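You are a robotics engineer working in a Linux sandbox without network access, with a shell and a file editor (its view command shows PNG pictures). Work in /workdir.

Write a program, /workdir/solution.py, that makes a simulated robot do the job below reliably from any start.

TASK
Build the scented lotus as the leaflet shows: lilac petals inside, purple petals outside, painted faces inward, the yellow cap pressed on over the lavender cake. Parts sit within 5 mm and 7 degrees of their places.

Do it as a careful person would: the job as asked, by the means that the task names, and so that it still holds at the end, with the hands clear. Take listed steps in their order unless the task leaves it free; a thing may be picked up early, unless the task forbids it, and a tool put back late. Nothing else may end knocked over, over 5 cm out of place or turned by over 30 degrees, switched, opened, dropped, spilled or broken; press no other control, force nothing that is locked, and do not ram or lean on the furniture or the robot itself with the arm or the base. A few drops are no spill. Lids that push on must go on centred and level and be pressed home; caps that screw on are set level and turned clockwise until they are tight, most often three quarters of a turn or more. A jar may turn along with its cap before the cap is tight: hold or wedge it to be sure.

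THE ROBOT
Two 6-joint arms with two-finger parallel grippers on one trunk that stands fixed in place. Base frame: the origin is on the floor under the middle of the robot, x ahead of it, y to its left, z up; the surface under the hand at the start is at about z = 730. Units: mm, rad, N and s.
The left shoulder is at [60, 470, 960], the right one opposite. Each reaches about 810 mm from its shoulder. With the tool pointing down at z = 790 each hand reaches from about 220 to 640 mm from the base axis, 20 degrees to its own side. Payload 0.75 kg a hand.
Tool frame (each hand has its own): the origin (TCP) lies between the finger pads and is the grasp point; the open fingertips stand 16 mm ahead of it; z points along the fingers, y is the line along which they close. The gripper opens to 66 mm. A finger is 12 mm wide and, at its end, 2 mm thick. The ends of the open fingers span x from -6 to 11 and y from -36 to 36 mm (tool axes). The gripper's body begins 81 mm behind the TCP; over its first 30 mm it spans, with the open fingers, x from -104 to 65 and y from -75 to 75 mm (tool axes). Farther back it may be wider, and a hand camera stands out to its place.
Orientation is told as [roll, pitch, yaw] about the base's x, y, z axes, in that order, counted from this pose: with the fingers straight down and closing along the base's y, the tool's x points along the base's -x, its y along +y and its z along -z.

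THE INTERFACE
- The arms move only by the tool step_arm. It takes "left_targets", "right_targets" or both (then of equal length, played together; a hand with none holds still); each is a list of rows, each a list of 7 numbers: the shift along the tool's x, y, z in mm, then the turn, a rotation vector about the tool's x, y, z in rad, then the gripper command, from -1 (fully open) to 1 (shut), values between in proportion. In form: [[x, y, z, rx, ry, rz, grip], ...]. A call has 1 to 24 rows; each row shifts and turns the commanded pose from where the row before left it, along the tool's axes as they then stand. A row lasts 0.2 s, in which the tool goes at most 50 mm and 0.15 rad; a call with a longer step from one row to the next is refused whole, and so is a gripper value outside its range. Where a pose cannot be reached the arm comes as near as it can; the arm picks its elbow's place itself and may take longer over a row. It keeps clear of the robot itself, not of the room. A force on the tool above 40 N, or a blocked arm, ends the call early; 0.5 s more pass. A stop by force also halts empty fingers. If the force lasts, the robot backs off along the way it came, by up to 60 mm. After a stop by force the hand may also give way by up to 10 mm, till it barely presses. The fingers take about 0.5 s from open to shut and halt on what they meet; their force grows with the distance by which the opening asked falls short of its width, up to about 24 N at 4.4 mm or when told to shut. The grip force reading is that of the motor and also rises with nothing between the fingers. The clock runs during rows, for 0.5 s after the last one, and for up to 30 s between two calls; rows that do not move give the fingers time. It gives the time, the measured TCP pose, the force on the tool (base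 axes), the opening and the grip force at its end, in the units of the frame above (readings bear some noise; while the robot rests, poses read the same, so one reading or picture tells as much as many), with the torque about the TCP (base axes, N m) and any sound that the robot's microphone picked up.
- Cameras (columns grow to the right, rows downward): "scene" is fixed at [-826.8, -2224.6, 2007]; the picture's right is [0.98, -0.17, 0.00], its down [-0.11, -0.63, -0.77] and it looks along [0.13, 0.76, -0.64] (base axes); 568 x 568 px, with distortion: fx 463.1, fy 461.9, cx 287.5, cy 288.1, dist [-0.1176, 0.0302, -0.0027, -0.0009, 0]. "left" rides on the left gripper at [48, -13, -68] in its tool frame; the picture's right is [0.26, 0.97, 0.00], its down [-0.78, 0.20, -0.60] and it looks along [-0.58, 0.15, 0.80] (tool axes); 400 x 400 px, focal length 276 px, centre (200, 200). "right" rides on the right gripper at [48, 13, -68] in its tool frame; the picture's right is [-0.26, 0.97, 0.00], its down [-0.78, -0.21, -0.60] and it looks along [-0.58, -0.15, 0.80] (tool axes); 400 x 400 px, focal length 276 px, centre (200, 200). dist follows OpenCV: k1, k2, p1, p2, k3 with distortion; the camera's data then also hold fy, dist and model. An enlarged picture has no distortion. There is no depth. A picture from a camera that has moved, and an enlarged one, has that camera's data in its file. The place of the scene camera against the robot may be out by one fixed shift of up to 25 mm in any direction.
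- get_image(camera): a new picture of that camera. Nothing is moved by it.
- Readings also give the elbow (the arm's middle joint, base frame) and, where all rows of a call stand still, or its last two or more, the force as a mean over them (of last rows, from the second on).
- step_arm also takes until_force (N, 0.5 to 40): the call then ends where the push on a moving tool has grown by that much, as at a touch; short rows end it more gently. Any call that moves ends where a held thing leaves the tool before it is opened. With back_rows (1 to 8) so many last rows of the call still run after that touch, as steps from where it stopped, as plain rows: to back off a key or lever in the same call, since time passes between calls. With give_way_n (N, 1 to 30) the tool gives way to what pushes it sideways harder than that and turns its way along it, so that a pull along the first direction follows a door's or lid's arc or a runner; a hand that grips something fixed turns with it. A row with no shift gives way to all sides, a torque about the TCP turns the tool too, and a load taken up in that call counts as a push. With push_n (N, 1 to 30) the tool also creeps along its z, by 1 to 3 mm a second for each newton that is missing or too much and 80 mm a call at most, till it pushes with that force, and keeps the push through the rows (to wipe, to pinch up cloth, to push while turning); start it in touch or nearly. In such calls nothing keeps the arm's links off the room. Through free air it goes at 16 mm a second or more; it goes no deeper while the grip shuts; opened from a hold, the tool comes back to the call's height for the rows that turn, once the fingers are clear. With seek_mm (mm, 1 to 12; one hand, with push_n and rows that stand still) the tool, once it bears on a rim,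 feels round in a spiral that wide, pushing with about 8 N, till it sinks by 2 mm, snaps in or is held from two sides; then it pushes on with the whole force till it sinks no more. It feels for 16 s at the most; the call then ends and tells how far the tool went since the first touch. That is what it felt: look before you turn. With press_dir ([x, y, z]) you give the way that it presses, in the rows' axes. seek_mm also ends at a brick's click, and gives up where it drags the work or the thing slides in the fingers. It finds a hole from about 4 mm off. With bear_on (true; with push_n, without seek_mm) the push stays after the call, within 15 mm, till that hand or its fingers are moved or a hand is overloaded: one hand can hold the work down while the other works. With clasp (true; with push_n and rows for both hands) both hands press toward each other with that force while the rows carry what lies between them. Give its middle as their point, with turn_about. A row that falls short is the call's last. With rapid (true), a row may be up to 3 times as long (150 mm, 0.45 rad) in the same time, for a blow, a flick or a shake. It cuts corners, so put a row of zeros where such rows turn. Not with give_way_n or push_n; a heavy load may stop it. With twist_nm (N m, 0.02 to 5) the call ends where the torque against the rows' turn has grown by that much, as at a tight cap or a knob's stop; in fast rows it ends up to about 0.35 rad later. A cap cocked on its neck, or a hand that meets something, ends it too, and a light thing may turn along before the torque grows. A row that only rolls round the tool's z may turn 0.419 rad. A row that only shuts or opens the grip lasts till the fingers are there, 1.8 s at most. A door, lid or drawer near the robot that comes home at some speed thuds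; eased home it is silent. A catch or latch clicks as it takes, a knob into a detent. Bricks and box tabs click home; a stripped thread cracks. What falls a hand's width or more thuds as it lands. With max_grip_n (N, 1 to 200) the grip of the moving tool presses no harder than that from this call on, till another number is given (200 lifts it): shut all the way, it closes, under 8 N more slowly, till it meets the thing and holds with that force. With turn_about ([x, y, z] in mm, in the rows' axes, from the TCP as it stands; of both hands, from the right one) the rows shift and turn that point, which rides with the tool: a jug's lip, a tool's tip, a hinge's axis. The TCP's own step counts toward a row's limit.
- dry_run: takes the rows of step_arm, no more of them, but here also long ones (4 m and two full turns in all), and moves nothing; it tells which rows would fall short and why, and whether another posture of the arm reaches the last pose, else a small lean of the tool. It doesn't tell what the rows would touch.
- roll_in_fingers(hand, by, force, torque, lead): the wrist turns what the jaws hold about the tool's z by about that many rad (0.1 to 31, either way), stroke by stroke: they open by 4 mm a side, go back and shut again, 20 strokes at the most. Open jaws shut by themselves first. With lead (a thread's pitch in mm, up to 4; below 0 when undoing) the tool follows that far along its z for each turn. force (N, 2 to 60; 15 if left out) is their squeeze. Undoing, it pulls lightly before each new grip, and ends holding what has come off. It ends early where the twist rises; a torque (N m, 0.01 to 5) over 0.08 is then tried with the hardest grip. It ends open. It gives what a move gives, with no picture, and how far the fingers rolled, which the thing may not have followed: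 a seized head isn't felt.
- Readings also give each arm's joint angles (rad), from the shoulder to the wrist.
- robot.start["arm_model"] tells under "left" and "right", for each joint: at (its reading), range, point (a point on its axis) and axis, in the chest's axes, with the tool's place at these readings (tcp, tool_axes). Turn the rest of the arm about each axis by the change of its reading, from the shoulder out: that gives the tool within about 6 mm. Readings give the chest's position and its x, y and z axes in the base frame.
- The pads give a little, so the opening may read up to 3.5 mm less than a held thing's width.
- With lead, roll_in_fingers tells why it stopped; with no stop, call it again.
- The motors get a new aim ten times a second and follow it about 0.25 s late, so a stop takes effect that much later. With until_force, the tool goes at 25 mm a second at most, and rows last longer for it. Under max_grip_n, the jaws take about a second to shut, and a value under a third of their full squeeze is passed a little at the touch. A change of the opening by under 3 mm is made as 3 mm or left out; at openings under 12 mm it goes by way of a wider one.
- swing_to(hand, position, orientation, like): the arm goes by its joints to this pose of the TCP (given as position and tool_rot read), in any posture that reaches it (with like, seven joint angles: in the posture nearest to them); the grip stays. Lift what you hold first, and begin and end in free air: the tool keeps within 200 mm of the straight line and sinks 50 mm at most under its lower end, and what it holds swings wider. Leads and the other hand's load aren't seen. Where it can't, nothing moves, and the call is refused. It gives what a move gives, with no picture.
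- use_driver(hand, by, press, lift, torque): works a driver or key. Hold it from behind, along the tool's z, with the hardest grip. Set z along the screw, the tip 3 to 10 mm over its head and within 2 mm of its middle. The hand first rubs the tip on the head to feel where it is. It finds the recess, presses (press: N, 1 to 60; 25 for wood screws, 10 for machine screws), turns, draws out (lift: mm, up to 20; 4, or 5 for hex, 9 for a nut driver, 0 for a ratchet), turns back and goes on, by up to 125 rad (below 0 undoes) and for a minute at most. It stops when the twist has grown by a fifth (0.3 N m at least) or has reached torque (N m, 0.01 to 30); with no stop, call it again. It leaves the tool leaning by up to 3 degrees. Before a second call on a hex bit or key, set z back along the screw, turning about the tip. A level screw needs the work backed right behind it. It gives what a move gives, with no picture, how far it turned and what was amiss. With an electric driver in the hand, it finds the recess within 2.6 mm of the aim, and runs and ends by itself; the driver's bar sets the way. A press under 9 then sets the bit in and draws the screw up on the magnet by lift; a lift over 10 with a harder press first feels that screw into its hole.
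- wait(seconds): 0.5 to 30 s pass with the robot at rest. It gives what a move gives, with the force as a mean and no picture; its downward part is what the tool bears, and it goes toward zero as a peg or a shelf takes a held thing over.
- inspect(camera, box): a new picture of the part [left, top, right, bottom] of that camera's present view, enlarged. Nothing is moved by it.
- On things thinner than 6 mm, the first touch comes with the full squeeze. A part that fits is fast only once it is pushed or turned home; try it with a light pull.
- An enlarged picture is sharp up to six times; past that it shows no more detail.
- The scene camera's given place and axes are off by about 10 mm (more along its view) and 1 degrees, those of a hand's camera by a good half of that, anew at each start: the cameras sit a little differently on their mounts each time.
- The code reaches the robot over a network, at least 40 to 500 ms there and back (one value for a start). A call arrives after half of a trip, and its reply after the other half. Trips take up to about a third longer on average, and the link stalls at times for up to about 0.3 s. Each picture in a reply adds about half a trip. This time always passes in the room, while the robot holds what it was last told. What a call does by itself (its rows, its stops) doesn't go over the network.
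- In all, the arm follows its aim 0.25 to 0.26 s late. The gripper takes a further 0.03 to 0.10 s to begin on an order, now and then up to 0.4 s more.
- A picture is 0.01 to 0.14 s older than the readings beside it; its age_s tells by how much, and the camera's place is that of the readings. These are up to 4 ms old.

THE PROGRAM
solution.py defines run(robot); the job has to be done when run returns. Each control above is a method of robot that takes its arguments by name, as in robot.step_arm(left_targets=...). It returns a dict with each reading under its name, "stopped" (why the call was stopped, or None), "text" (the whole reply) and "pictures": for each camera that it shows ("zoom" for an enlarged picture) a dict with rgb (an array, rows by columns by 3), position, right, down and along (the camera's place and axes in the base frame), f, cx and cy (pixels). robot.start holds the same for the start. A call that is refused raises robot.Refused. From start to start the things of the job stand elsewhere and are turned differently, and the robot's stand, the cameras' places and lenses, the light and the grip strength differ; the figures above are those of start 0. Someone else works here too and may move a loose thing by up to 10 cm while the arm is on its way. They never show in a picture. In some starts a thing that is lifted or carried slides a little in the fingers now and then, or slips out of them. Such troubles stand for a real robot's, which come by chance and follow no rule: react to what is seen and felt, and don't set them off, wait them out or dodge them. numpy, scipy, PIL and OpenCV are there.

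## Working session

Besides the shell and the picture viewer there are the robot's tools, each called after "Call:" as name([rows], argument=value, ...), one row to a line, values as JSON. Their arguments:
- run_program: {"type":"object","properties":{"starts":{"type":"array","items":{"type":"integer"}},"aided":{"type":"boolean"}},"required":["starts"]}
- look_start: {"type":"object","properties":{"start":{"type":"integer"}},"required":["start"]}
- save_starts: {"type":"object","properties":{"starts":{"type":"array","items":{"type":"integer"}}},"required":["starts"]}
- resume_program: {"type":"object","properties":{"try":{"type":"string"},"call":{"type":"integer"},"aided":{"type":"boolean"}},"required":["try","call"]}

Start 0 reads:
time: 0.0
left_position: [339.7, 244.9, 1087.8]
left_tool_rot: [0.007, 0.007, 0.002]
left_wrist_force: [0.5, -0.5, 0.0]
left_torque: [-0.01, 0.0, 0.04]
left_grip_width: 65.9
left_grasp_force: 0.0
left_joint angles: [0.679, 0.01, 0.0, 1.466, 0.0, 1.676, 0.677]
left_elbow: [108.9, 431.0, 1258.9]
right_position: [276.4, -87.4, 1085.5]
right_tool_rot: [-0.01, 0.007, 0.003]
right_wrist_force: [0.3, -0.6, 0.0]
right_torque: [0.01, 0.0, -0.02]
right_grip_width: 65.9
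right_grasp_force: 0.2
right_joint angles: [1.056, 0.307, 0.0, 1.072, 0.002, 1.775, 1.051]
right_elbow: [133.1, -341.9, 1228.0]
chest position: [0.1, 0.1, 960.0]
chest axes: [[1.0, 0.0004, 0.0], [-0.0004, 1.0, 0.0], [0.0, 0.0, 1.0]]
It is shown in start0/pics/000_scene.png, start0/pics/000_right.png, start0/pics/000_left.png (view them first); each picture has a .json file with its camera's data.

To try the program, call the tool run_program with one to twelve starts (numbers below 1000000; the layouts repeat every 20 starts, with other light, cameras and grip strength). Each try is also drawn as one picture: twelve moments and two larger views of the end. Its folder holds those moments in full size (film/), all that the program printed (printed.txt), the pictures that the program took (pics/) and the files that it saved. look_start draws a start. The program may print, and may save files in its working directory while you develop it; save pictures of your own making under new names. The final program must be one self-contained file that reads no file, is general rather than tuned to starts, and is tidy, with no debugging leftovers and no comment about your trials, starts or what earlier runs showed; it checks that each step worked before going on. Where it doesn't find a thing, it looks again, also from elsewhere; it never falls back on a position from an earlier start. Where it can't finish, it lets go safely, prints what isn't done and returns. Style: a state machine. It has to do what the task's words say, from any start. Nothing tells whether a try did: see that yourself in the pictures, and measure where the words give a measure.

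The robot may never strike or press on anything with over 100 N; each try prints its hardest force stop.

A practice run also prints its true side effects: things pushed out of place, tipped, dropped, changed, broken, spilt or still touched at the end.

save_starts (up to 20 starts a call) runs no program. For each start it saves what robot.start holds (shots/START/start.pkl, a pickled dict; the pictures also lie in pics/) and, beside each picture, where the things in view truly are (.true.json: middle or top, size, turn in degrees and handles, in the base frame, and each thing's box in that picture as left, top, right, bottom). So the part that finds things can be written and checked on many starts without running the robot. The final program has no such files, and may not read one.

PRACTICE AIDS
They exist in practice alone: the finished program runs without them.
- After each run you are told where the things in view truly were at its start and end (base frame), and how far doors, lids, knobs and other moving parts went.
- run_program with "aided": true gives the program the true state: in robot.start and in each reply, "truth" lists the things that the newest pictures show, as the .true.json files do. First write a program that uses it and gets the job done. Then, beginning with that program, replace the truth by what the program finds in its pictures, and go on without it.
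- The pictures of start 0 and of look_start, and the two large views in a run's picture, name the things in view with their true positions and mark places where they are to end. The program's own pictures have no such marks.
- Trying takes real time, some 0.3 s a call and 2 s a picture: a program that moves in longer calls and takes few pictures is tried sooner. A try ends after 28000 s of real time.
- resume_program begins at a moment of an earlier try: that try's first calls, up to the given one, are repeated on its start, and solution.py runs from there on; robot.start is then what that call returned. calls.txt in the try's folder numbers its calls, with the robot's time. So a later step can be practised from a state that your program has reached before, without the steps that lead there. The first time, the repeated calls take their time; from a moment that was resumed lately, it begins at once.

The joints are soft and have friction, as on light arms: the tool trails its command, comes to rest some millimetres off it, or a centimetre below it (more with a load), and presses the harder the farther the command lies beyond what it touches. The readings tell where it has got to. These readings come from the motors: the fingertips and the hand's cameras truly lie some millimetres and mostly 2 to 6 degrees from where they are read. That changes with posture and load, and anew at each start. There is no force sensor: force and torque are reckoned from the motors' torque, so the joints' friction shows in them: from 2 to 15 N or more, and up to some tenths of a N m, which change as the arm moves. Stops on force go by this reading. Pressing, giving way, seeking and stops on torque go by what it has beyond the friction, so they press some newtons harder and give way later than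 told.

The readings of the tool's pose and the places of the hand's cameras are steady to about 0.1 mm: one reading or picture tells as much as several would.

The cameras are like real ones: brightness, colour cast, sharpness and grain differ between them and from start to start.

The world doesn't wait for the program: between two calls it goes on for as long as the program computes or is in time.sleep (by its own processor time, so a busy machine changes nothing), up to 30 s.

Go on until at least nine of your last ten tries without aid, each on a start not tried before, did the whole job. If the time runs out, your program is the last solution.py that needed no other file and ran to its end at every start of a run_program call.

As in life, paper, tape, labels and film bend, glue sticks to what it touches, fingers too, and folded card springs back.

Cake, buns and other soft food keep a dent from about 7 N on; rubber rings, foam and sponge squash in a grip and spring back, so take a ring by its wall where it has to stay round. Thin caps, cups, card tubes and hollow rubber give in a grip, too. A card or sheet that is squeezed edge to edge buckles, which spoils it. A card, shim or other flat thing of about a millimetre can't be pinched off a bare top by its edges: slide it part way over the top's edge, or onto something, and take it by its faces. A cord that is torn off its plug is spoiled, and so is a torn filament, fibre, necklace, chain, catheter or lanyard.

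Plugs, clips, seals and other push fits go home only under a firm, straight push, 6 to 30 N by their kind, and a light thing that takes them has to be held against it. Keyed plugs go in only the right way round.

```bash
cd /workdir; ls -laR . | head -60; nproc; free -g; python3 -V; pip list 2>/dev/null | head -80
```

```text
.:
total 16
drwxr-xr-x  4 agent agent 4096 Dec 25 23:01 .
drwxr-xr-x 22 root  root  4096 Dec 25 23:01 ..
drwxr-xr-x  2 agent agent 4096 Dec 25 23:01 pics
drwxr-xr-x  3 agent agent 4096 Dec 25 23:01 start0

./pics:
total 8
drwxr-xr-x 2 agent agent 4096 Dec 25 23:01 .
drwxr-xr-x 4 agent agent 4096 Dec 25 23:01 ..

./start0:
total 12
drwxr-xr-x 3 agent agent 4096 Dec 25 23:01 .
drwxr-xr-x 4 agent agent 4096 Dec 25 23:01 ..
drwxr-xr-x 2 agent agent 4096 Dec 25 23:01 pics

./start0/pics:
total 1000
drwxr-xr-x 2 agent agent   4096 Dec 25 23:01 .
drwxr-xr-x 3 agent agent   4096 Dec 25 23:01 ..
-rw-r--r-- 1 agent agent    196 Jan  1  1970 000_left.json
-rw-r--r-- 1 agent agent 259781 Jan  1  1970 000_left.png
-rw-r--r-- 1 agent agent    198 Jan  1  1970 000_right.json
-rw-r--r-- 1 agent agent 219904 Jan  1  1970 000_right.png
-rw-r--r-- 1 agent agent    278 Jan  1  1970 000_scene.json
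-rw-r--r-- 1 agent agent 520121 Jan  1  1970 000_scene.png
2
               total        used        free      shared  buff/cache   available
Mem:               3           0           3           0           0           3
Swap:              0           0           0
Python 3.13.15
```

View /workdir/start0/pics/000_scene.png

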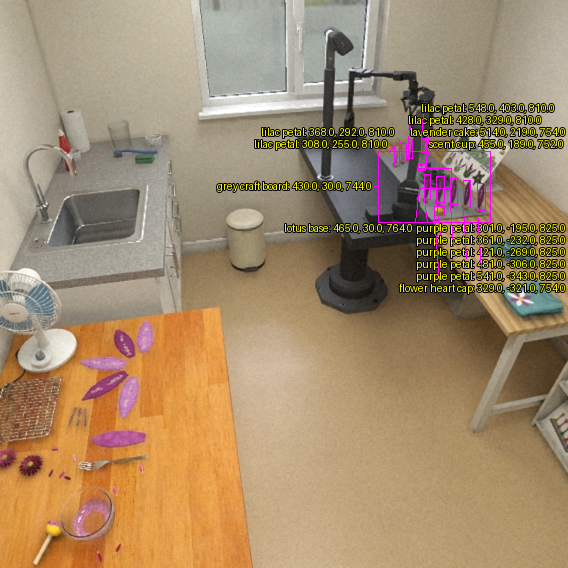

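View /workdir/start0/pics/000_right.png

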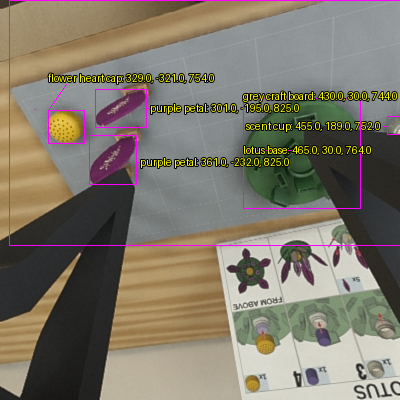

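View /workdir/start0/pics/000_left.png

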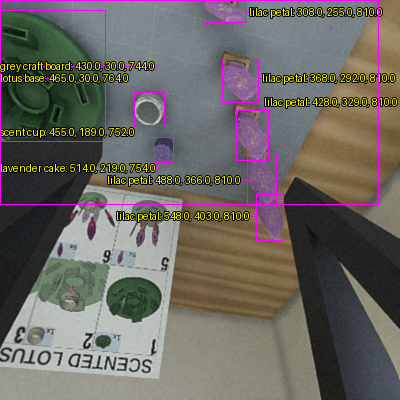

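Call:
save_starts(starts=[0,1,2,3,4,5,6,7,8,9,10,11,12,13,14,15,16,17,18,19])

```text
shots/0: start.pkl, pics/000_scene.true.json, pics/000_right.true.json, pics/000_left.true.json
shots/1: start.pkl, pics/000_scene.true.json, pics/000_right.true.json, pics/000_left.true.json
shots/2: start.pkl, pics/000_scene.true.json, pics/000_right.true.json, pics/000_left.true.json
shots/3: start.pkl, pics/000_scene.true.json, pics/000_right.true.json, pics/000_left.true.json
shots/4: start.pkl, pics/000_scene.true.json, pics/000_right.true.json, pics/000_left.true.json
shots/5: start.pkl, pics/000_scene.true.json, pics/000_right.true.json, pics/000_left.true.json
shots/6: start.pkl, pics/000_scene.true.json, pics/000_right.true.json, pics/000_left.true.json
shots/7: start.pkl, pics/000_scene.true.json, pics/000_right.true.json, pics/000_left.true.json
shots/8: start.pkl, pics/000_scene.true.json, pics/000_right.true.json, pics/000_left.true.json
shots/9: start.pkl, pics/000_scene.true.json, pics/000_right.true.json, pics/000_left.true.json
shots/10: start.pkl, pics/000_scene.true.json, pics/000_right.true.json, pics/000_left.true.json
shots/11: start.pkl, pics/000_scene.true.json, pics/000_right.true.json, pics/000_left.true.json
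shots/12: start.pkl, pics/000_scene.true.json, pics/000_right.true.json, pics/000_left.true.json
shots/13: start.pkl, pics/000_scene.true.json, pics/000_right.true.json, pics/000_left.true.json
shots/14: start.pkl, pics/000_scene.true.json, pics/000_right.true.json, pics/000_left.true.json
shots/15: start.pkl, pics/000_scene.true.json, pics/000_right.true.json, pics/000_left.true.json
shots/16: start.pkl, pics/000_scene.true.json, pics/000_right.true.json, pics/000_left.true.json
shots/17: start.pkl, pics/000_scene.true.json, pics/000_right.true.json, pics/000_left.true.json
shots/18: start.pkl, pics/000_scene.true.json, pics/000_right.true.json, pics/000_left.true.json
shots/19: start.pkl, pics/000_scene.true.json, pics/000_right.true.json, pics/000_left.true.json
```

```bash
cd /workdir; cat start0/pics/*.json; python3 -c "
import numpy, scipy, PIL, cv2
print(numpy.__version__, scipy.__version__, PIL.__version__, cv2.__version__)"; python3 -c "import matplotlib; print(matplotlib.__version__)"; which gcc g++ cc
```

```text
{"position": [292.6, 231.6, 1155.9], "right": [-0.2557, 0.9667, 0.0075], "down": [0.7807, 0.2019, 0.5914], "along": [0.5702, 0.1571, -0.8064], "f": 275.8, "cx": 200.0, "cy": 200.0, "age_s": 0.106}{"position": [230.0, -75.6, 1153.5], "right": [0.2532, 0.9673, -0.0139], "down": [0.7805, -0.1957, 0.5938], "along": [0.5716, -0.1612, -0.8045], "f": 275.8, "cx": 200.0, "cy": 200.0, "age_s": 0.096}{"position": [-826.8, -2224.6, 2007.0], "right": [0.9847, -0.1742, 0.0], "down": [-0.1107, -0.6259, -0.772], "along": [0.1345, 0.7602, -0.6356], "f": 463.1, "cx": 287.5, "cy": 288.1, "fy": 461.9, "dist": [-0.1176, 0.0302, -0.0027, -0.0009, 0], "model": "radial", "age_s": 0.093}2.3.5 1.16.1 12.3.0 4.12.0Traceback (most recent call last):
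  File "<string>", line 1, in <module>
    import matplotlib; print(matplotlib.__version__)
    ^^^^^^^^^^^^^^^^^
ModuleNotFoundError: No module named 'matplotlib'
which: no gcc in (/usr/local/sbin:/usr/local/bin:/usr/sbin:/usr/bin:/sbin:/bin)
which: no g++ in (/usr/local/sbin:/usr/local/bin:/usr/sbin:/usr/bin:/sbin:/bin)
which: no cc in (/usr/local/sbin:/usr/local/bin:/usr/sbin:/usr/bin:/sbin:/bin)
```

```bash
cd /workdir; ls -R shots/0; cat shots/0/pics/000_scene.true.json; echo; cat shots/0/pics/000_left.true.json; echo; python3 -c "
import pickle, numpy as np
d=pickle.load(open('shots/0/start.pkl','rb'))
def show(x,ind=0):
    if isinstance(x,dict):
        for k,v in x.items():
            if isinstance(v,(dict,)): print(' '*ind+str(k)); show(v,ind+2)
            elif isinstance(v,np.ndarray) and v.size>20: print(' '*ind+str(k),v.shape,v.dtype)
            else: print(' '*ind+str(k),repr(v))
show(d)
"
```

```text
shots/0:
pics
start.pkl

shots/0/pics:
000_left.json
000_left.png
000_left.true.json
000_right.json
000_right.png
000_right.true.json
000_scene.json
000_scene.png
000_scene.true.json
{"time_s": 0.0, "things": [{"name": "scent cup", "centre": [455.0, 189.0, 752.0], "size": [42.0, 42.0, 26.0], "yaw": 164.0, "tilt": 0, "foot_top_z": [739.0, 765.0], "box": [418, 164, 425, 170]}, {"name": "lavender cake", "centre": [514.0, 219.0, 754.0], "size": [30.0, 30.0, 30.0], "yaw": 73.0, "tilt": 0, "foot_top_z": [739.0, 769.0], "box": [426, 161, 431, 168]}, {"name": "lilac petal", "centre": [308.0, 255.0, 810.0], "size": [43.0, 4.0, 134.0], "yaw": -90.0, "tilt": 2, "foot_top_z": [743.0, 877.0], "box": [394, 145, 399, 165]}, {"name": "lilac petal", "centre": [368.0, 292.0, 810.0], "size": [43.0, 4.0, 134.0], "yaw": -90.0, "tilt": 2, "foot_top_z": [743.0, 877.0], "box": [401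, 143, 406, 161]}, {"name": "lilac petal", "centre": [428.0, 329.0, 810.0], "size": [43.0, 4.0, 134.0], "yaw": -90.0, "tilt": 2, "foot_top_z": [743.0, 877.0], "box": [408, 139, 412, 158]}, {"name": "lilac petal", "centre": [488.0, 366.0, 810.0], "size": [43.0, 4.0, 134.0], "yaw": -90.0, "tilt": 2, "foot_top_z": [743.0, 877.0]}, {"name": "lilac petal", "centre": [548.0, 403.0, 810.0], "size": [43.0, 4.0, 134.0], "yaw": -90.0, "tilt": 2, "foot_top_z": [743.0, 877.0], "box": [421, 138, 426, 152]}, {"name": "purple petal", "centre": [301.0, -195.0, 825.0], "size": [54.0, 4.0, 164.0], "yaw": -90.0, "tilt": 3, "foot_top_z": [743.0, 907.0], "box": [424, 174, 430, 199]}, {"name": "purple petal", "centre": [361.0, -232.0, 825.0], "size": [54.0, 4.0, 164.0], "yaw": -90.0, "tilt": 3, "foot_top_z": [743.0, 907.0], "box": [436, 176, 444, 202]}, {"name": "purple petal", "centre": [421.0, -269.0, 825.0], "size": [54.0, 4.0, 164.0], "yaw": -90.0, "tilt": 3, "foot_top_z": [743.0, 907.0], "box": [450, 178, 457, 204]}, {"name": "purple petal", "centre": [481.0, -306.0, 825.0], "size": [54.0, 4.0, 164.0], "yaw": -90.0, "tilt": 3, "foot_top_z": [743.0, 907.0], "box": [463, 180, 470, 207]}, {"name": "purple petal", "centre": [541.0, -343.0, 825.0], "size": [54.0, 4.0, 164.0], "yaw": -90.0, "tilt": 3, "foot_top_z": [743.0, 907.0], "box": [477, 183, 485, 210]}, {"name": "flower heart cap", "centre": [329.0, -321.0, 754.0], "size": [47.0, 47.0, 30.0], "yaw": -47.0, "tilt": 0, "foot_top_z": [739.0, 769.0], "box": [434, 206, 444, 215]}, {"name": "lotus base", "centre": [465.0, 30.0, 764.0], "size": [184.0, 184.0, 50.0], "yaw": -90.0, "tilt": 0, "foot_top_z": [739.0, 789.0], "box": [419, 168, 451, 188]}, {"name": "grey craft board", "centre": [430.0, 30.0, 744.0], "size": [820.0, 340.0, 29.0], "yaw":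 -90.0, "tilt": 0, "foot_top_z": [730.0, 759.0], "box": [378, 151, 490, 222]}]}
{"time_s": 0.0, "things": [{"name": "scent cup", "centre": [455.0, 189.0, 752.0], "size": [42.0, 42.0, 26.0], "yaw": 164.0, "tilt": 0, "foot_top_z": [739.0, 765.0], "box": [134, 92, 164, 125]}, {"name": "lavender cake", "centre": [514.0, 219.0, 754.0], "size": [30.0, 30.0, 30.0], "yaw": 73.0, "tilt": 0, "foot_top_z": [739.0, 769.0], "box": [153, 137, 173, 162]}, {"name": "lilac petal", "centre": [308.0, 255.0, 810.0], "size": [43.0, 4.0, 134.0], "yaw": -90.0, "tilt": 2, "foot_top_z": [743.0, 877.0], "box": [203, 0, 245, 22]}, {"name": "lilac petal", "centre": [368.0, 292.0, 810.0], "size": [43.0, 4.0, 134.0], "yaw": -90.0, "tilt": 2, "foot_top_z": [743.0, 877.0], "box": [222, 59, 258, 102]}, {"name": "lilac petal", "centre": [428.0, 329.0, 810.0], "size": [43.0, 4.0, 134.0], "yaw": -90.0, "tilt": 2, "foot_top_z": [743.0, 877.0], "box": [236, 110, 268, 160]}, {"name": "lilac petal", "centre": [488.0, 366.0, 810.0], "size": [43.0, 4.0, 134.0], "yaw": -90.0, "tilt": 2, "foot_top_z": [743.0, 877.0], "box": [247, 153, 276, 205]}, {"name": "lilac petal", "centre": [548.0, 403.0, 810.0], "size": [43.0, 4.0, 134.0], "yaw": -90.0, "tilt": 2, "foot_top_z": [743.0, 877.0], "box": [256, 194, 283, 240]}, {"name": "purple petal", "centre": [301.0, -195.0, 825.0], "size": [54.0, 4.0, 164.0], "yaw": -90.0, "tilt": 3, "foot_top_z": [743.0, 907.0]}, {"name": "purple petal", "centre": [361.0, -232.0, 825.0], "size": [54.0, 4.0, 164.0], "yaw": -90.0, "tilt": 3, "foot_top_z": [743.0, 907.0]}, {"name": "purple petal", "centre": [421.0, -269.0, 825.0], "size": [54.0, 4.0, 164.0], "yaw": -90.0, "tilt": 3, "foot_top_z": [743.0, 907.0]}, {"name": "purple petal", "centre": [481.0, -306.0, 825.0], "size": [54.0, 4.0, 164.0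], "yaw": -90.0, "tilt": 3, "foot_top_z": [743.0, 907.0]}, {"name": "purple petal", "centre": [541.0, -343.0, 825.0], "size": [54.0, 4.0, 164.0], "yaw": -90.0, "tilt": 3, "foot_top_z": [743.0, 907.0]}, {"name": "flower heart cap", "centre": [329.0, -321.0, 754.0], "size": [47.0, 47.0, 30.0], "yaw": -47.0, "tilt": 0, "foot_top_z": [739.0, 769.0]}, {"name": "lotus base", "centre": [465.0, 30.0, 764.0], "size": [184.0, 184.0, 50.0], "yaw": -90.0, "tilt": 0, "foot_top_z": [739.0, 789.0], "box": [0, 10, 105, 141]}, {"name": "grey craft board", "centre": [430.0, 30.0, 744.0], "size": [820.0, 340.0, 29.0], "yaw": -90.0, "tilt": 0, "foot_top_z": [730.0, 759.0], "box": [0, 0, 378, 204]}]}
stopped None
text 'time: 0.0\nleft_position: [339.7, 244.9, 1087.8]\nleft_tool_rot: [0.007, 0.007, 0.002]\nleft_wrist_force: [0.5, -0.5, 0.0]\nleft_torque: [-0.01, 0.0, 0.04]\nleft_grip_width: 65.9\nleft_grasp_force: 0.0\nleft_joint angles: [0.679, 0.01, 0.0, 1.466, 0.0, 1.676, 0.677]\nleft_elbow: [108.9, 431.0, 1258.9]\nright_position: [276.4, -87.4, 1085.5]\nright_tool_rot: [-0.01, 0.007, 0.003]\nright_wrist_force: [0.3, -0.6, 0.0]\nright_torque: [0.01, 0.0, -0.02]\nright_grip_width: 65.9\nright_grasp_force: 0.2\nright_joint angles: [1.056, 0.307, 0.0, 1.072, 0.002, 1.775, 1.051]\nright_elbow: [133.1, -341.9, 1228.0]\nchest position: [0.1, 0.1, 960.0]\nchest axes: [[1.0, 0.0004, 0.0], [-0.0004, 1.0, 0.0], [0.0, 0.0, 1.0]]'
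time 0.0
left_position [339.7, 244.9, 1087.8]
left_tool_rot [0.007, 0.007, 0.002]
left_wrist_force [0.5, -0.5, 0.0]
left_torque [-0.01, 0.0, 0.04]
left_grip_width 65.9
left_grasp_force 0.0
left_joint angles [0.679, 0.01, 0.0, 1.466, 0.0, 1.676, 0.677]
left_elbow [108.9, 431.0, 1258.9]
right_position [276.4, -87.4, 1085.5]
right_tool_rot [-0.01, 0.007, 0.003]
right_wrist_force [0.3, -0.6, 0.0]
right_torque [0.01, 0.0, -0.02]
right_grip_width 65.9
right_grasp_force 0.2
right_joint angles [1.056, 0.307, 0.0, 1.072, 0.002, 1.775, 1.051]
right_elbow [133.1, -341.9, 1228.0]
chest position [0.1, 0.1, 960.0]
chest axes [[1.0, 0.0004, 0.0], [-0.0004, 1.0, 0.0], [0.0, 0.0, 1.0]]
pictures
  scene
    position array([ -826.8, -2224.6,  2007. ])
    right array([ 0.9847, -0.1742,  0.    ])
    down array([-0.1107, -0.6259, -0.772 ])
    along array([ 0.1345,  0.7602, -0.6356])
    f 463.1
    cx 287.5
    cy 288.1
    fy 461.9
    dist array([-0.1176,  0.0302, -0.0027, -0.0009,  0.    ])
    model 'radial'
    age_s 0.093
    rgb (568, 568, 3) uint8
  right
    position array([ 230. ,  -75.6, 1153.5])
    right array([ 0.2532,  0.9673, -0.0139])
    down array([ 0.7805, -0.1957,  0.5938])
    along array([ 0.5716, -0.1612, -0.8045])
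    f 275.8
    cx 200.0
    cy 200.0
    age_s 0.096
    rgb (400, 400, 3) uint8
  left
    position array([ 292.6,  231.6, 1155.9])
    right array([-0.2557,  0.9667,  0.0075])
    down array([0.7807, 0.2019, 0.5914])
    along array([ 0.5702,  0.1571, -0.8064])
    f 275.8
    cx 200.0
    cy 200.0
    age_s 0.106
    rgb (400, 400, 3) uint8
arm_model
  left
    at [0.67823, 0.01082, 0.0, 1.46643, -0.0007, 1.67534, 0.67789]
    range [[-3.05433, 3.05433], [-1.81514, 1.22173], [0.0, 0.0], [0.03491, 3.10669], [-3.05433, 3.05433], [-1.8326, 2.19911], [-3.05433, 3.05433]]
    point [[60.0, 470.0, -48.0], [60.0, 470.0, 0.0], [60.0, 470.0, 0.0], [108.9, 430.6, 299.3], [264.0, 305.7, 318.0], [341.5, 243.2, 327.3], [340.6, 244.0, 222.6]]
    axis [[0.0, 0.0, -1.0], [0.6274, 0.7787, 0.0], [0.0, 0.0, 0.0], [0.6274, 0.7787, 0.0], [-0.7753, 0.6246, -0.0933], [0.6273, 0.7788, 0.0006], [0.0082, -0.0075, 0.9999]]
    slides [False, False, False, False, False, False, False]
    tcp [339.9, 244.7, 127.6]
    tool_axes [[-1.0, -0.0005, 0.0074], [-0.0005, 1.0, 0.0075], [-0.0074, 0.0075, -0.9999]]
  right
    at [1.0554, 0.30683, 0.0, 1.07216, 0.00122, 1.77517, 1.05139]
    range [[-3.05433, 3.05433], [-1.81514, 1.22173], [0.0, 0.0], [0.03491, 3.10669], [-3.05433, 3.05433], [-1.8326, 2.19911], [-3.05433, 3.05433]]
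    point [[60.0, -470.0, -48.1], [60.0, -470.0, 0.0], [60.0, -470.0, 0.0], [132.6, -341.8, 268.0], [229.4, -170.9, 306.1], [277.8, -85.5, 325.2], [277.0, -86.6, 220.5]]
    axis [[0.0, 0.0, 1.0], [-0.8701, 0.4928, 0.0], [0.0, 0.0, 0.0], [-0.8701, 0.4928, 0.0], [0.4838, 0.8542, 0.1907], [-0.8702, 0.4926, 0.0012], [-0.0072, -0.0104, -0.9999]]
    slides [False, False, False, False, False, False, False]
    tcp [276.4, -87.6, 125.5]
    tool_axes [[-1.0, -0.0035, 0.0064], [-0.0036, 0.9999, -0.0103], [-0.0064, -0.0104, -0.9999]]
```

Call:
look_start(start=1)

```text
time: 0.0
left_position: [363.9, 300.9, 1003.3]
left_tool_rot: [0.005, 0.007, -0.002]
left_wrist_force: [0.7, -0.6, -0.3]
left_torque: [-0.01, 0.01, 0.02]
left_grip_width: 66.0
left_grasp_force: 0.0
left_joint angles: [0.508, -0.014, 0.0, 1.78, -0.002, 1.386, 0.506]
left_elbow: [108.0, 443.1, 1261.0]
right_position: [282.6, -65.9, 1038.1]
right_tool_rot: [-0.009, 0.005, 0.004]
right_wrist_force: [-0.5, 0.3, 0.7]
right_torque: [-0.01, 0.03, 0.02]
right_grip_width: 66.0
right_grasp_force: 0.1
right_joint angles: [1.066, 0.37, 0.0, 1.134, 0.002, 1.648, 1.063]
right_elbow: [139.0, -326.0, 1217.9]
chest position: [0.0, -0.1, 960.1]
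chest axes: [[1.0, 0.0, 0.0], [0.0, 1.0, 0.0], [0.0, 0.0, 1.0]]
pictures: runs/002_start1/pics/000_scene.png, runs/002_start1/pics/000_right.png, runs/002_start1/pics/000_left.png
```

```bash
cd /workdir; mkdir -p tmp; cat > tmp/mont.py <<'E'
import sys, numpy as np
from PIL import Image, ImageDraw
def mont(files, out, cols=4, size=400, labels=None):
    ims=[Image.open(f).convert('RGB') if isinstance(f,str) else Image.fromarray(f) for f in files]
    rows=(len(ims)+cols-1)//cols
    M=Image.new('RGB',(cols*size,rows*size))
    for i,im in enumerate(ims):
        s=size/max(im.size)
        im=im.resize((int(im.size[0]*s),int(im.size[1]*s)),Image.LANCZOS)
        d=ImageDraw.Draw(im)
        lab=labels[i] if labels else (files[i][-34:] if isinstance(files[i],str) else str(i))
        d.text((3,3),lab,fill=(255,255,0))
        M.paste(im,((i%cols)*size,(i//cols)*size))
    M.save(out)
if __name__=='__main__':
    mont(sys.argv[4:],sys.argv[1],int(sys.argv[2]),int(sys.argv[3]))
E
python3 tmp/mont.py tmp/m.png 4 400 $(for i in 0 1 2 3 4 5; do echo shots/$i/pics/000_right.png shots/$i/pics/000_left.png; done)
python3 - <<'E'
import json,pickle
for s in range(20):
    T={}
    t=json.load(open(f'/workdir/shots/{s}/pics/000_scene.true.json'))['things']
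    d=pickle.load(open(f'/workdir/shots/{s}/start.pkl','rb'))
    print('---',s,d['left_position'],d['right_position'],d['pictures']['scene']['position'])
    seen=set()
    for x in t:
        n=x['name']
        if 'petal' in n:
            if n in seen: 
                last=x; continue
            ps=[y for y in t if y['name']==n]
            print('  ',n,len(ps),ps[0]['centre'],ps[-1]['centre'],x['size'],[p['yaw'] for p in ps],x['tilt'])
        else: print('  ',n,x['centre'],x['size'],x['yaw'])
        seen.add(n)
E
```

```text
--- 0 [339.7, 244.9, 1087.8] [276.4, -87.4, 1085.5] [ -826.8 -2224.6  2007. ]
   scent cup [455.0, 189.0, 752.0] [42.0, 42.0, 26.0] 164.0
   lavender cake [514.0, 219.0, 754.0] [30.0, 30.0, 30.0] 73.0
   lilac petal 5 [308.0, 255.0, 810.0] [548.0, 403.0, 810.0] [43.0, 4.0, 134.0] [-90.0, -90.0, -90.0, -90.0, -90.0] 2
   purple petal 5 [301.0, -195.0, 825.0] [541.0, -343.0, 825.0] [54.0, 4.0, 164.0] [-90.0, -90.0, -90.0, -90.0, -90.0] 3
   flower heart cap [329.0, -321.0, 754.0] [47.0, 47.0, 30.0] -47.0
   lotus base [465.0, 30.0, 764.0] [184.0, 184.0, 50.0] -90.0
   grey craft board [430.0, 30.0, 744.0] [820.0, 340.0, 29.0] -90.0
--- 1 [363.9, 300.9, 1003.3] [282.6, -65.9, 1038.1] [ -754.3 -1841.7  1956.5]
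   scent cup [314.0, 340.0, 752.0] [42.0, 42.0, 26.0] -128.0
   lavender cake [349.0, 220.0, 754.0] [30.0, 30.0, 30.0] -21.0
   lilac petal 5 [308.0, 255.0, 810.0] [548.0, 403.0, 810.0] [43.0, 4.0, 134.0] [-90.0, -90.0, -90.0, -90.0, -90.0] 2
   purple petal 5 [301.0, -195.0, 825.0] [541.0, -343.0, 825.0] [54.0, 4.0, 164.0] [-90.0, -90.0, -90.0, -90.0, -90.0] 3
   flower heart cap [465.0, -132.0, 754.0] [47.0, 47.0, 30.0] -61.0
   grey craft board [430.0, 30.0, 744.0] [820.0, 340.0, 29.0] -90.0
   lotus base [465.0, 30.0, 764.0] [184.0, 184.0, 50.0] -90.0
--- 2 [462.3, 384.6, 986.9] [350.5, -48.3, 1006.9] [-100.    -3.5 1477. ]
   scent cup [506.0, 282.0, 752.0] [42.0, 42.0, 26.0] 91.0
   lavender cake [584.0, 333.0, 754.0] [30.0, 30.0, 30.0] -136.0
   lilac petal 5 [358.0, 305.0, 810.0] [598.0, 453.0, 810.0] [43.0, 4.0, 134.0] [-90.0, -90.0, -90.0, -90.0, -90.0] 2
   purple petal 5 [351.0, -145.0, 825.0] [591.0, -293.0, 825.0] [54.0, 4.0, 164.0] [-90.0, -90.0, -90.0, -90.0, -90.0] 3
   flower heart cap [472.0, -75.0, 754.0] [47.0, 47.0, 30.0] 153.0
   grey craft board [480.0, 80.0, 744.0] [820.0, 340.0, 29.0] -90.0
   lotus base [515.0, 80.0, 764.0] [184.0, 184.0, 50.0] -90.0
--- 3 [382.0, 225.1, 988.0] [334.6, -117.2, 1030.3] [ -514.1 -1709.3  2215.7]
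   scent cup [288.0, 85.0, 752.0] [42.0, 42.0, 26.0] 139.0
   lavender cake [363.0, 182.0, 754.0] [30.0, 30.0, 30.0] 166.0
   lilac petal 4 [308.0, 255.0, 810.0] [488.0, 366.0, 810.0] [43.0, 4.0, 134.0] [-90.0, -90.0, -90.0, -90.0] 2
   purple petal 5 [301.0, -195.0, 825.0] [541.0, -343.0, 825.0] [54.0, 4.0, 164.0] [-90.0, -90.0, -90.0, -90.0, -90.0] 3
   flower heart cap [575.0, -206.0, 754.0] [47.0, 47.0, 30.0] -27.0
   lotus base [465.0, 30.0, 764.0] [184.0, 184.0, 50.0] -90.0
   grey craft board [430.0, 30.0, 744.0] [820.0, 340.0, 29.0] -90.0
--- 4 [339.6, 244.5, 1076.1] [343.5, -84.6, 986.6] [-1014.6 -2222.9  1952.7]
   scent cup [394.0, 392.0, 752.0] [42.0, 42.0, 26.0] -175.0
   lavender cake [509.0, 197.0, 754.0] [30.0, 30.0, 30.0] 170.0
   lilac petal 5 [308.0, 255.0, 810.0] [548.0, 403.0, 810.0] [43.0, 4.0, 134.0] [-90.0, -90.0, -90.0, -90.0, -90.0] 2
   purple petal 5 [301.0, -195.0, 825.0] [541.0, -343.0, 825.0] [54.0, 4.0, 164.0] [-90.0, -90.0, -90.0, -90.0, -90.0] 3
   flower heart cap [460.0, -181.0, 754.0] [47.0, 47.0, 30.0] -175.0
   lotus base [465.0, 30.0, 764.0] [184.0, 184.0, 50.0] -90.0
   grey craft board [430.0, 30.0, 744.0] [820.0, 340.0, 29.0] -90.0
--- 5 [339.4, 245.1, 1090.6] [352.7, -22.2, 959.2] [-1009.5 -1791.6  1821. ]
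   scent cup [596.0, 365.0, 752.0] [42.0, 42.0, 26.0] 36.0
   lavender cake [446.0, 266.0, 754.0] [30.0, 30.0, 30.0] 36.0
   lilac petal 5 [308.0, 305.0, 810.0] [548.0, 453.0, 810.0] [43.0, 4.0, 134.0] [-90.0, -90.0, -90.0, -90.0, -90.0] 2
   purple petal 5 [301.0, -145.0, 825.0] [541.0, -293.0, 825.0] [54.0, 4.0, 164.0] [-90.0, -90.0, -90.0, -90.0, -90.0] 3
   flower heart cap [382.0, -109.0, 754.0] [47.0, 47.0, 30.0] 110.0
   lotus base [465.0, 80.0, 764.0] [184.0, 184.0, 50.0] -90.0
   grey craft board [430.0, 80.0, 744.0] [820.0, 340.0, 29.0] -90.0
   scented lotus leaflet [756.0, 14.0, 863.0] [420.0, 193.0, 265.0] -88.0
--- 6 [412.6, 356.5, 992.9] [285.2, -53.5, 1052.4] [ -493.9 -2684.   2135.8]
   scent cup [518.0, 260.0, 752.0] [42.0, 42.0, 26.0] -35.0
   lavender cake [654.0, 215.0, 754.0] [30.0, 30.0, 30.0] -48.0
   lilac petal 5 [408.0, 255.0, 810.0] [648.0, 403.0, 810.0] [43.0, 4.0, 134.0] [-90.0, -90.0, -90.0, -90.0, -90.0] 2
   purple petal 5 [401.0, -195.0, 825.0] [641.0, -343.0, 825.0] [54.0, 4.0, 164.0] [-90.0, -90.0, -90.0, -90.0, -90.0] 3
   flower heart cap [562.0, 186.0, 754.0] [47.0, 47.0, 30.0] -30.0
   grey craft board [530.0, 30.0, 744.0] [820.0, 340.0, 29.0] -90.0
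   lotus base [565.0, 30.0, 764.0] [184.0, 184.0, 50.0] -90.0
--- 7 [405.6, 296.5, 1067.4] [287.9, -35.5, 1050.1] [ -705.7 -1672.7  2114.4]
   scent cup [329.0, 434.0, 752.0] [42.0, 42.0, 26.0] 54.0
   lavender cake [593.0, 223.0, 754.0] [30.0, 30.0, 30.0] 37.0
   lilac petal 5 [308.0, 305.0, 810.0] [548.0, 453.0, 810.0] [43.0, 4.0, 134.0] [-90.0, -90.0, -90.0, -90.0, -90.0] 2
   purple petal 5 [301.0, -145.0, 825.0] [541.0, -293.0, 825.0] [54.0, 4.0, 164.0] [-90.0, -90.0, -90.0, -90.0, -90.0] 3
   flower heart cap [550.0, -208.0, 754.0] [47.0, 47.0, 30.0] -3.0
   lotus base [465.0, 80.0, 764.0] [184.0, 184.0, 50.0] -90.0
   grey craft board [430.0, 80.0, 744.0] [820.0, 340.0, 29.0] -90.0
--- 8 [360.2, 302.4, 1021.1] [348.3, -60.0, 959.7] [-1060.3 -2064.6  2120. ]
   scent cup [361.0, 367.0, 752.0] [42.0, 42.0, 26.0] -36.0
   lavender cake [593.0, 341.0, 754.0] [30.0, 30.0, 30.0] -20.0
   lilac petal 5 [308.0, 255.0, 810.0] [548.0, 403.0, 810.0] [43.0, 4.0, 134.0] [-90.0, -90.0, -90.0, -90.0, -90.0] 2
   purple petal 5 [301.0, -195.0, 825.0] [541.0, -343.0, 825.0] [54.0, 4.0, 164.0] [-90.0, -90.0, -90.0, -90.0, -90.0] 3
   flower heart cap [295.0, 4.0, 754.0] [47.0, 47.0, 30.0] -91.0
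   lotus base [465.0, 30.0, 764.0] [184.0, 184.0, 50.0] -90.0
   grey craft board [430.0, 30.0, 744.0] [820.0, 340.0, 29.0] -90.0
--- 9 [444.3, 366.3, 1015.3] [348.4, -63.3, 1028.0] [ -585.2 -1513.   2314.8]
   scent cup [399.0, 386.0, 752.0] [42.0, 42.0, 26.0] 84.0
   lavender cake [495.0, 474.0, 745.0] [30.0, 30.0, 30.0] -6.0
   lilac petal 5 [358.0, 255.0, 810.0] [598.0, 403.0, 810.0] [43.0, 4.0, 134.0] [-90.0, -90.0, -90.0, -90.0, -90.0] 2
   purple petal 5 [351.0, -195.0, 825.0] [591.0, -343.0, 825.0] [54.0, 4.0, 164.0] [-90.0, -90.0, -90.0, -90.0, -90.0] 3
   flower heart cap [450.0, -136.0, 754.0] [47.0, 47.0, 30.0] 36.0
   lotus base [515.0, 30.0, 764.0] [184.0, 184.0, 50.0] -90.0
   grey craft board [480.0, 30.0, 744.0] [820.0, 340.0, 29.0] -90.0
--- 10 [403.5, 260.4, 1045.2] [344.9, -78.6, 984.4] [ -961.3 -1601.6  2153.1]
   scent cup [351.0, 226.0, 752.0] [42.0, 42.0, 26.0] -20.0
   lavender cake [317.0, 29.0, 754.0] [30.0, 30.0, 30.0] -36.0
   lilac petal 5 [308.0, 255.0, 810.0] [548.0, 403.0, 810.0] [43.0, 4.0, 134.0] [-90.0, -90.0, -90.0, -90.0, -90.0] 2
   purple petal 5 [301.0, -195.0, 825.0] [541.0, -343.0, 825.0] [54.0, 4.0, 164.0] [-90.0, -90.0, -90.0, -90.0, -90.0] 3
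   flower heart cap [563.0, -154.0, 754.0] [47.0, 47.0, 30.0] -44.0
   lotus base [465.0, 30.0, 764.0] [184.0, 184.0, 50.0] -90.0
   grey craft board [430.0, 30.0, 744.0] [820.0, 340.0, 29.0] -90.0
--- 11 [419.4, 323.4, 1043.1] [346.2, -73.2, 981.0] [ -932.8 -1902.8  1624.7]
   scent cup [347.0, 142.0, 752.0] [42.0, 42.0, 26.0] -92.0
   lavender cake [419.0, 289.0, 754.0] [30.0, 30.0, 30.0] -6.0
   lilac petal 5 [358.0, 305.0, 810.0] [598.0, 453.0, 810.0] [43.0, 4.0, 134.0] [-90.0, -90.0, -90.0, -90.0, -90.0] 2
   purple petal 5 [351.0, -145.0, 825.0] [591.0, -293.0, 825.0] [54.0, 4.0, 164.0] [-90.0, -90.0, -90.0, -90.0, -90.0] 3
   flower heart cap [582.0, -189.0, 754.0] [47.0, 47.0, 30.0] 171.0
   grey craft board [480.0, 80.0, 744.0] [820.0, 340.0, 29.0] -90.0
   lotus base [515.0, 80.0, 764.0] [184.0, 184.0, 50.0] -90.0
--- 12 [339.9, 316.6, 1000.9] [352.2, -33.7, 959.8] [ -693.8 -1644.9  2208.8]
   scent cup [485.0, 452.0, 749.0] [42.0, 42.0, 26.0] 17.0
   lavender cake [498.0, 228.0, 754.0] [30.0, 30.0, 30.0] -152.0
   lilac petal 5 [308.0, 255.0, 810.0] [548.0, 403.0, 810.0] [43.0, 4.0, 134.0] [-90.0, -90.0, -90.0, -90.0, -90.0] 2
   purple petal 5 [301.0, -195.0, 825.0] [541.0, -343.0, 825.0] [54.0, 4.0, 164.0] [-90.0, -90.0, -90.0, -90.0, -90.0] 3
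   flower heart cap [449.0, -197.0, 754.0] [47.0, 47.0, 30.0] 68.0
   lotus base [465.0, 30.0, 764.0] [184.0, 184.0, 50.0] -90.0
   grey craft board [430.0, 30.0, 744.0] [820.0, 340.0, 29.0] -90.0
   scented lotus leaflet [764.0, 43.0, 863.0] [420.0, 193.0, 265.0] -85.0
--- 13 [349.8, 230.3, 1056.7] [281.4, -70.0, 1064.1] [ -257.8 -2314.6  2004.4]
   scent cup [522.0, 252.0, 752.0] [42.0, 42.0, 26.0] 53.0
   lavender cake [304.0, -32.0, 754.0] [30.0, 30.0, 30.0] -174.0
   lilac petal 5 [308.0, 255.0, 810.0] [548.0, 403.0, 810.0] [43.0, 4.0, 134.0] [-90.0, -90.0, -90.0, -90.0, -90.0] 2
   purple petal 5 [301.0, -195.0, 825.0] [541.0, -343.0, 825.0] [54.0, 4.0, 164.0] [-90.0, -90.0, -90.0, -90.0, -90.0] 3
   flower heart cap [403.0, -139.0, 754.0] [47.0, 47.0, 30.0] 105.0
   grey craft board [430.0, 30.0, 744.0] [820.0, 340.0, 29.0] -90.0
   lotus base [465.0, 30.0, 764.0] [184.0, 184.0, 50.0] -90.0
--- 14 [378.2, 301.0, 1004.4] [283.8, -60.8, 1062.2] [ -970.3 -1780.   1833.6]
   scent cup [525.0, 261.0, 752.0] [42.0, 42.0, 26.0] 78.0
   lavender cake [730.0, 375.0, 745.0] [30.0, 30.0, 30.0] 96.0
   lilac petal 5 [408.0, 255.0, 810.0] [648.0, 403.0, 810.0] [43.0, 4.0, 134.0] [-90.0, -90.0, -90.0, -90.0, -90.0] 2
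   purple petal 5 [401.0, -195.0, 825.0] [641.0, -343.0, 825.0] [54.0, 4.0, 164.0] [-90.0, -90.0, -90.0, -90.0, -90.0] 3
   flower heart cap [589.0, -140.0, 754.0] [47.0, 47.0, 30.0] -51.0
   grey craft board [530.0, 30.0, 744.0] [820.0, 340.0, 29.0] -90.0
   lotus base [565.0, 30.0, 764.0] [184.0, 184.0, 50.0] -90.0
--- 15 [374.1, 256.3, 1060.6] [350.3, -50.5, 1005.8] [ -768.9 -1660.2  2145. ]
   scent cup [581.0, 316.0, 752.0] [42.0, 42.0, 26.0] -86.0
   lavender cake [504.0, 431.0, 754.0] [30.0, 30.0, 30.0] -22.0
   lilac petal 5 [308.0, 255.0, 810.0] [548.0, 403.0, 810.0] [43.0, 4.0, 134.0] [-90.0, -90.0, -90.0, -90.0, -90.0] 2
   purple petal 5 [301.0, -195.0, 825.0] [541.0, -343.0, 825.0] [54.0, 4.0, 164.0] [-90.0, -90.0, -90.0, -90.0, -90.0] 3
   flower heart cap [477.0, -169.0, 754.0] [47.0, 47.0, 30.0] -175.0
   lotus base [465.0, 30.0, 764.0] [184.0, 184.0, 50.0] -90.0
   grey craft board [430.0, 30.0, 744.0] [820.0, 340.0, 29.0] -90.0
   scented lotus leaflet [726.0, 2.0, 863.0] [420.0, 193.0, 265.0] -90.0
--- 16 [378.7, 177.7, 1008.7] [317.6, -156.2, 1039.5] [-1215.7 -1452.8  2092.4]
   scent cup [353.0, -134.0, 752.0] [42.0, 42.0, 26.0] 170.0
   lavender cake [539.0, 278.0, 754.0] [30.0, 30.0, 30.0] -149.0
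   lilac petal 5 [308.0, 255.0, 810.0] [548.0, 403.0, 810.0] [43.0, 4.0, 134.0] [-90.0, -90.0, -90.0, -90.0, -90.0] 2
   purple petal 5 [301.0, -195.0, 825.0] [541.0, -343.0, 825.0] [54.0, 4.0, 164.0] [-90.0, -90.0, -90.0, -90.0, -90.0] 3
   flower heart cap [362.0, -347.0, 754.0] [47.0, 47.0, 30.0] 93.0
   lotus base [465.0, 30.0, 764.0] [184.0, 184.0, 50.0] -90.0
   grey craft board [430.0, 30.0, 744.0] [820.0, 340.0, 29.0] -90.0
   scented lotus leaflet [749.0, 52.0, 863.0] [420.0, 193.0, 265.0] -88.0
--- 17 [325.6, 310.6, 1054.1] [353.6, -1.0, 959.5] [-1074.4 -1522.   1994.2]
   lavender cake [588.0, 440.0, 754.0] [30.0, 30.0, 30.0] -130.0
   lilac petal 5 [358.0, 355.0, 810.0] [598.0, 503.0, 810.0] [43.0, 4.0, 134.0] [-90.0, -90.0, -90.0, -90.0, -90.0] 2
   purple petal 5 [351.0, -95.0, 825.0] [591.0, -243.0, 825.0] [54.0, 4.0, 164.0] [-90.0, -90.0, -90.0, -90.0, -90.0] 3
   flower heart cap [313.0, -8.0, 754.0] [47.0, 47.0, 30.0] -107.0
   grey craft board [480.0, 130.0, 744.0] [820.0, 340.0, 29.0] -90.0
   lotus base [515.0, 130.0, 764.0] [184.0, 184.0, 50.0] -90.0
--- 18 [370.9, 344.2, 1020.1] [353.5, -16.5, 998.7] [-1196.1 -1529.   2036.1]
   scent cup [362.0, 400.0, 752.0] [42.0, 42.0, 26.0] 72.0
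   lavender cake [556.0, 298.0, 754.0] [30.0, 30.0, 30.0] -143.0
   lilac petal 5 [308.0, 255.0, 810.0] [548.0, 403.0, 810.0] [43.0, 4.0, 134.0] [-90.0, -90.0, -90.0, -90.0, -90.0] 2
   purple petal 5 [301.0, -195.0, 825.0] [541.0, -343.0, 825.0] [54.0, 4.0, 164.0] [-90.0, -90.0, -90.0, -90.0, -90.0] 3
   flower heart cap [371.0, -134.0, 754.0] [47.0, 47.0, 30.0] -21.0
   lotus base [465.0, 30.0, 764.0] [184.0, 184.0, 50.0] -90.0
   grey craft board [430.0, 30.0, 744.0] [820.0, 340.0, 29.0] -90.0
   scented lotus leaflet [756.0, -53.0, 863.0] [420.0, 193.0, 265.0] -91.0
--- 19 [352.3, 226.2, 989.8] [344.5, -82.0, 1019.8] [ -176.2 -1949.6  1909.9]
   scent cup [517.0, 263.0, 752.0] [42.0, 42.0, 26.0] -179.0
   lilac petal 5 [308.0, 255.0, 810.0] [548.0, 403.0, 810.0] [43.0, 4.0, 134.0] [-90.0, -90.0, -90.0, -90.0, -90.0] 2
   purple petal 5 [301.0, -195.0, 825.0] [541.0, -343.0, 825.0] [54.0, 4.0, 164.0] [-90.0, -90.0, -90.0, -90.0, -90.0] 3
   flower heart cap [563.0, -192.0, 754.0] [47.0, 47.0, 30.0] -102.0
   lotus base [465.0, 30.0, 764.0] [184.0, 184.0, 50.0] -90.0
   grey craft board [430.0, 30.0, 744.0] [820.0, 340.0, 29.0] -90.0
```

View /workdir/tmp/m.png

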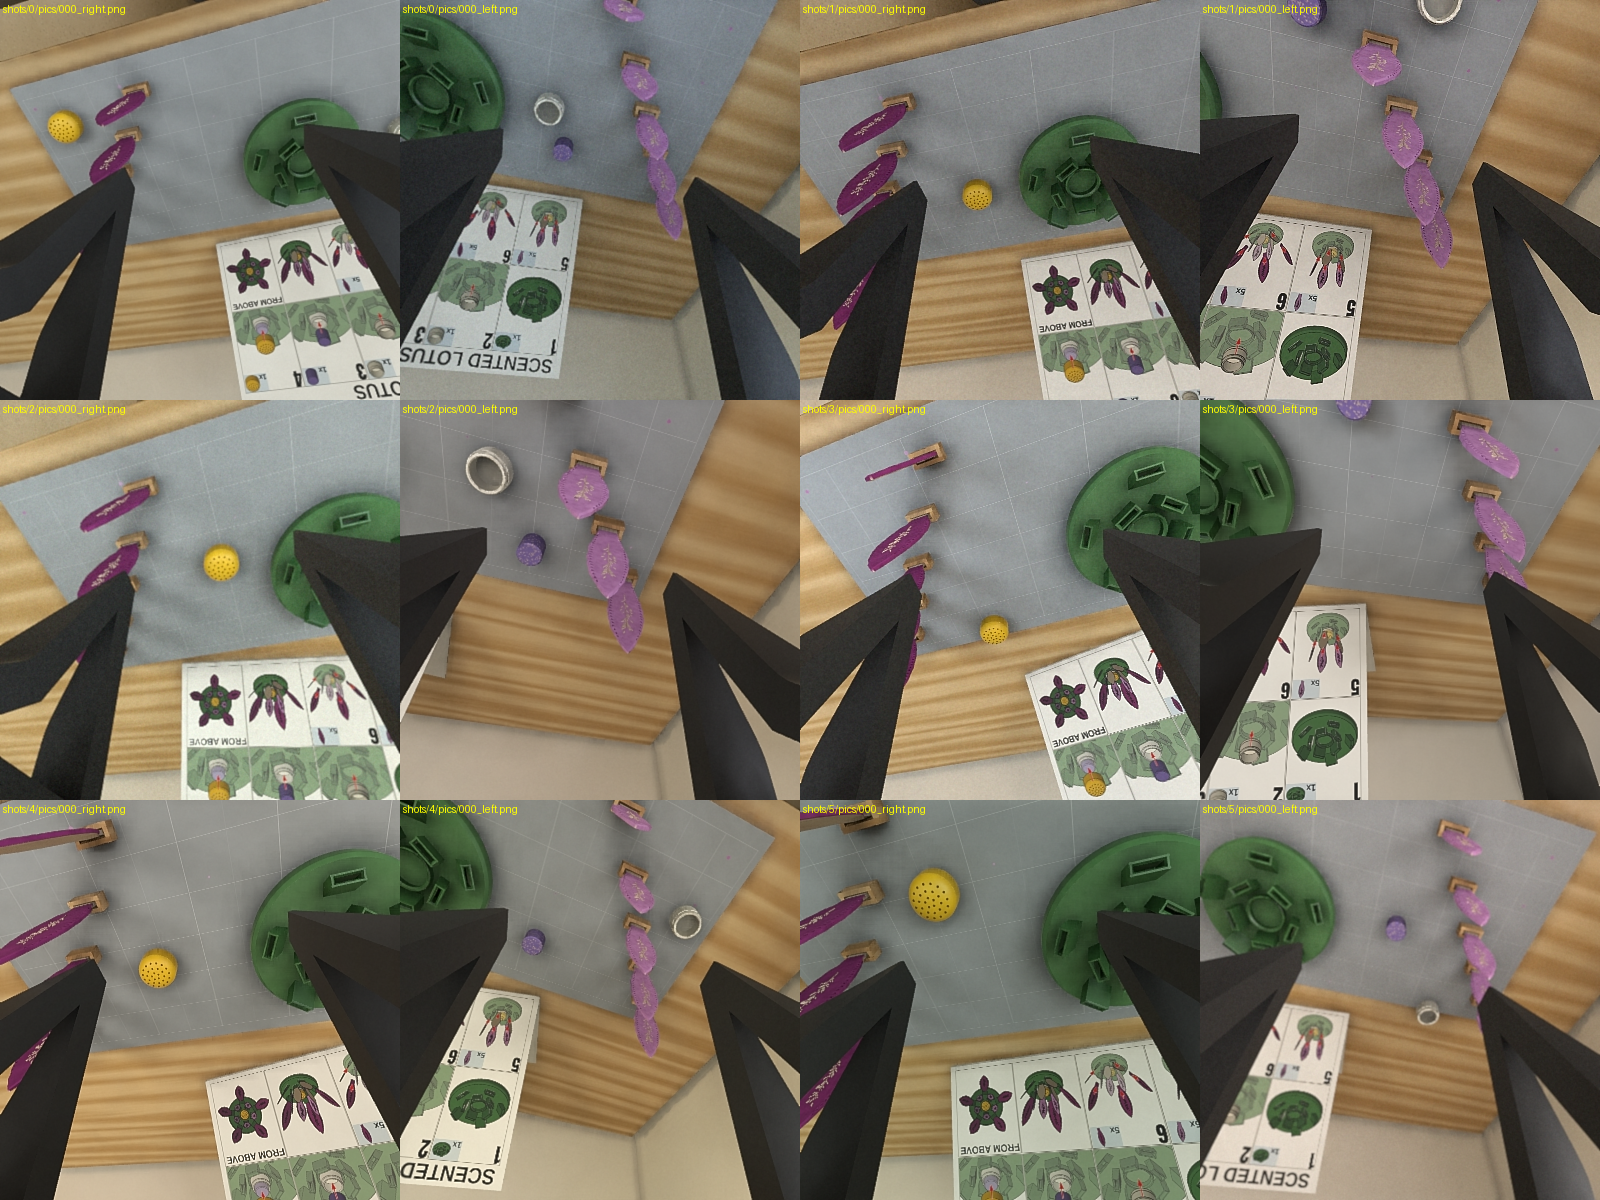

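```bash
cd /workdir; cat > solution.py <<'E'
import numpy as np, pickle
from scipy.spatial.transform import Rotation as Rot
R0=np.diag([-1.,1.,-1.])
def rot_of(rpy): return Rot.from_euler('xyz',rpy).as_matrix()@R0
def rpy_of(R): return Rot.from_matrix(R@R0).as_euler('xyz')
def run(robot):
    log=[]
    def rec(tag,r):
        log.append((tag,r)); print(tag, r['text'][:1500] if len(log)<6 else '', {k:r.get(k) for k in ('time','stopped','right_position','right_tool_rot','left_position','left_tool_rot')}, list(r.get('pictures',{})))
        return r
    last=robot.start
    print(robot.start['truth'] if 'truth' in robot.start else None)
    def move(hand,p,rpy,grip=-1):
        nonlocal last
        p0=np.array(last[hand+'_position']); Ra=rot_of(last[hand+'_tool_rot']); Rb=rot_of(rpy)
        rv=Rot.from_matrix(Ra.T@Rb).as_rotvec()
        n=int(max(np.linalg.norm(np.array(p)-p0)/35,np.linalg.norm(rv)/0.12))+1
        rows=[];R=Ra
        for i in range(n):
            rows.append(list(R.T@(np.array(p)-p0)/n)+list(rv/n)+[grip]); R=R@Rot.from_rotvec(rv/n).as_matrix()
        last=rec('move %s %s %s'%(hand,p,rpy),robot.step_arm(**{hand+'_targets':[[float(x) for x in r] for r in rows]}))
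    move('left',[340,400,1080],[0,0,0])
    move('right',[450,20,1000],[0,-0.45,0.2])
    rec('img',robot.get_image(camera='right'))
    rec('zoom',robot.inspect(camera='right',box=[60,0,300,240]))
    move('right',[450,20,1060],[0,-0.2,0.2])
    rec('img',robot.get_image(camera='right'))
    rec('zoom',robot.inspect(camera='right',box=[60,100,300,340]))
    move('right',[480,20,900],[0,0,0])
    rec('img',robot.get_image(camera='right'))
    rec('zoom',robot.inspect(camera='right',box=[80,0,330,250]))
    move('right',[480,20,920],[0,0.3,0])
    rec('img',robot.get_image(camera='right'))
    rec('zoom',robot.inspect(camera='right',box=[80,0,330,250]))
    pickle.dump(log,open('log.pkl','wb'))
E
```

```text
(no output)
```

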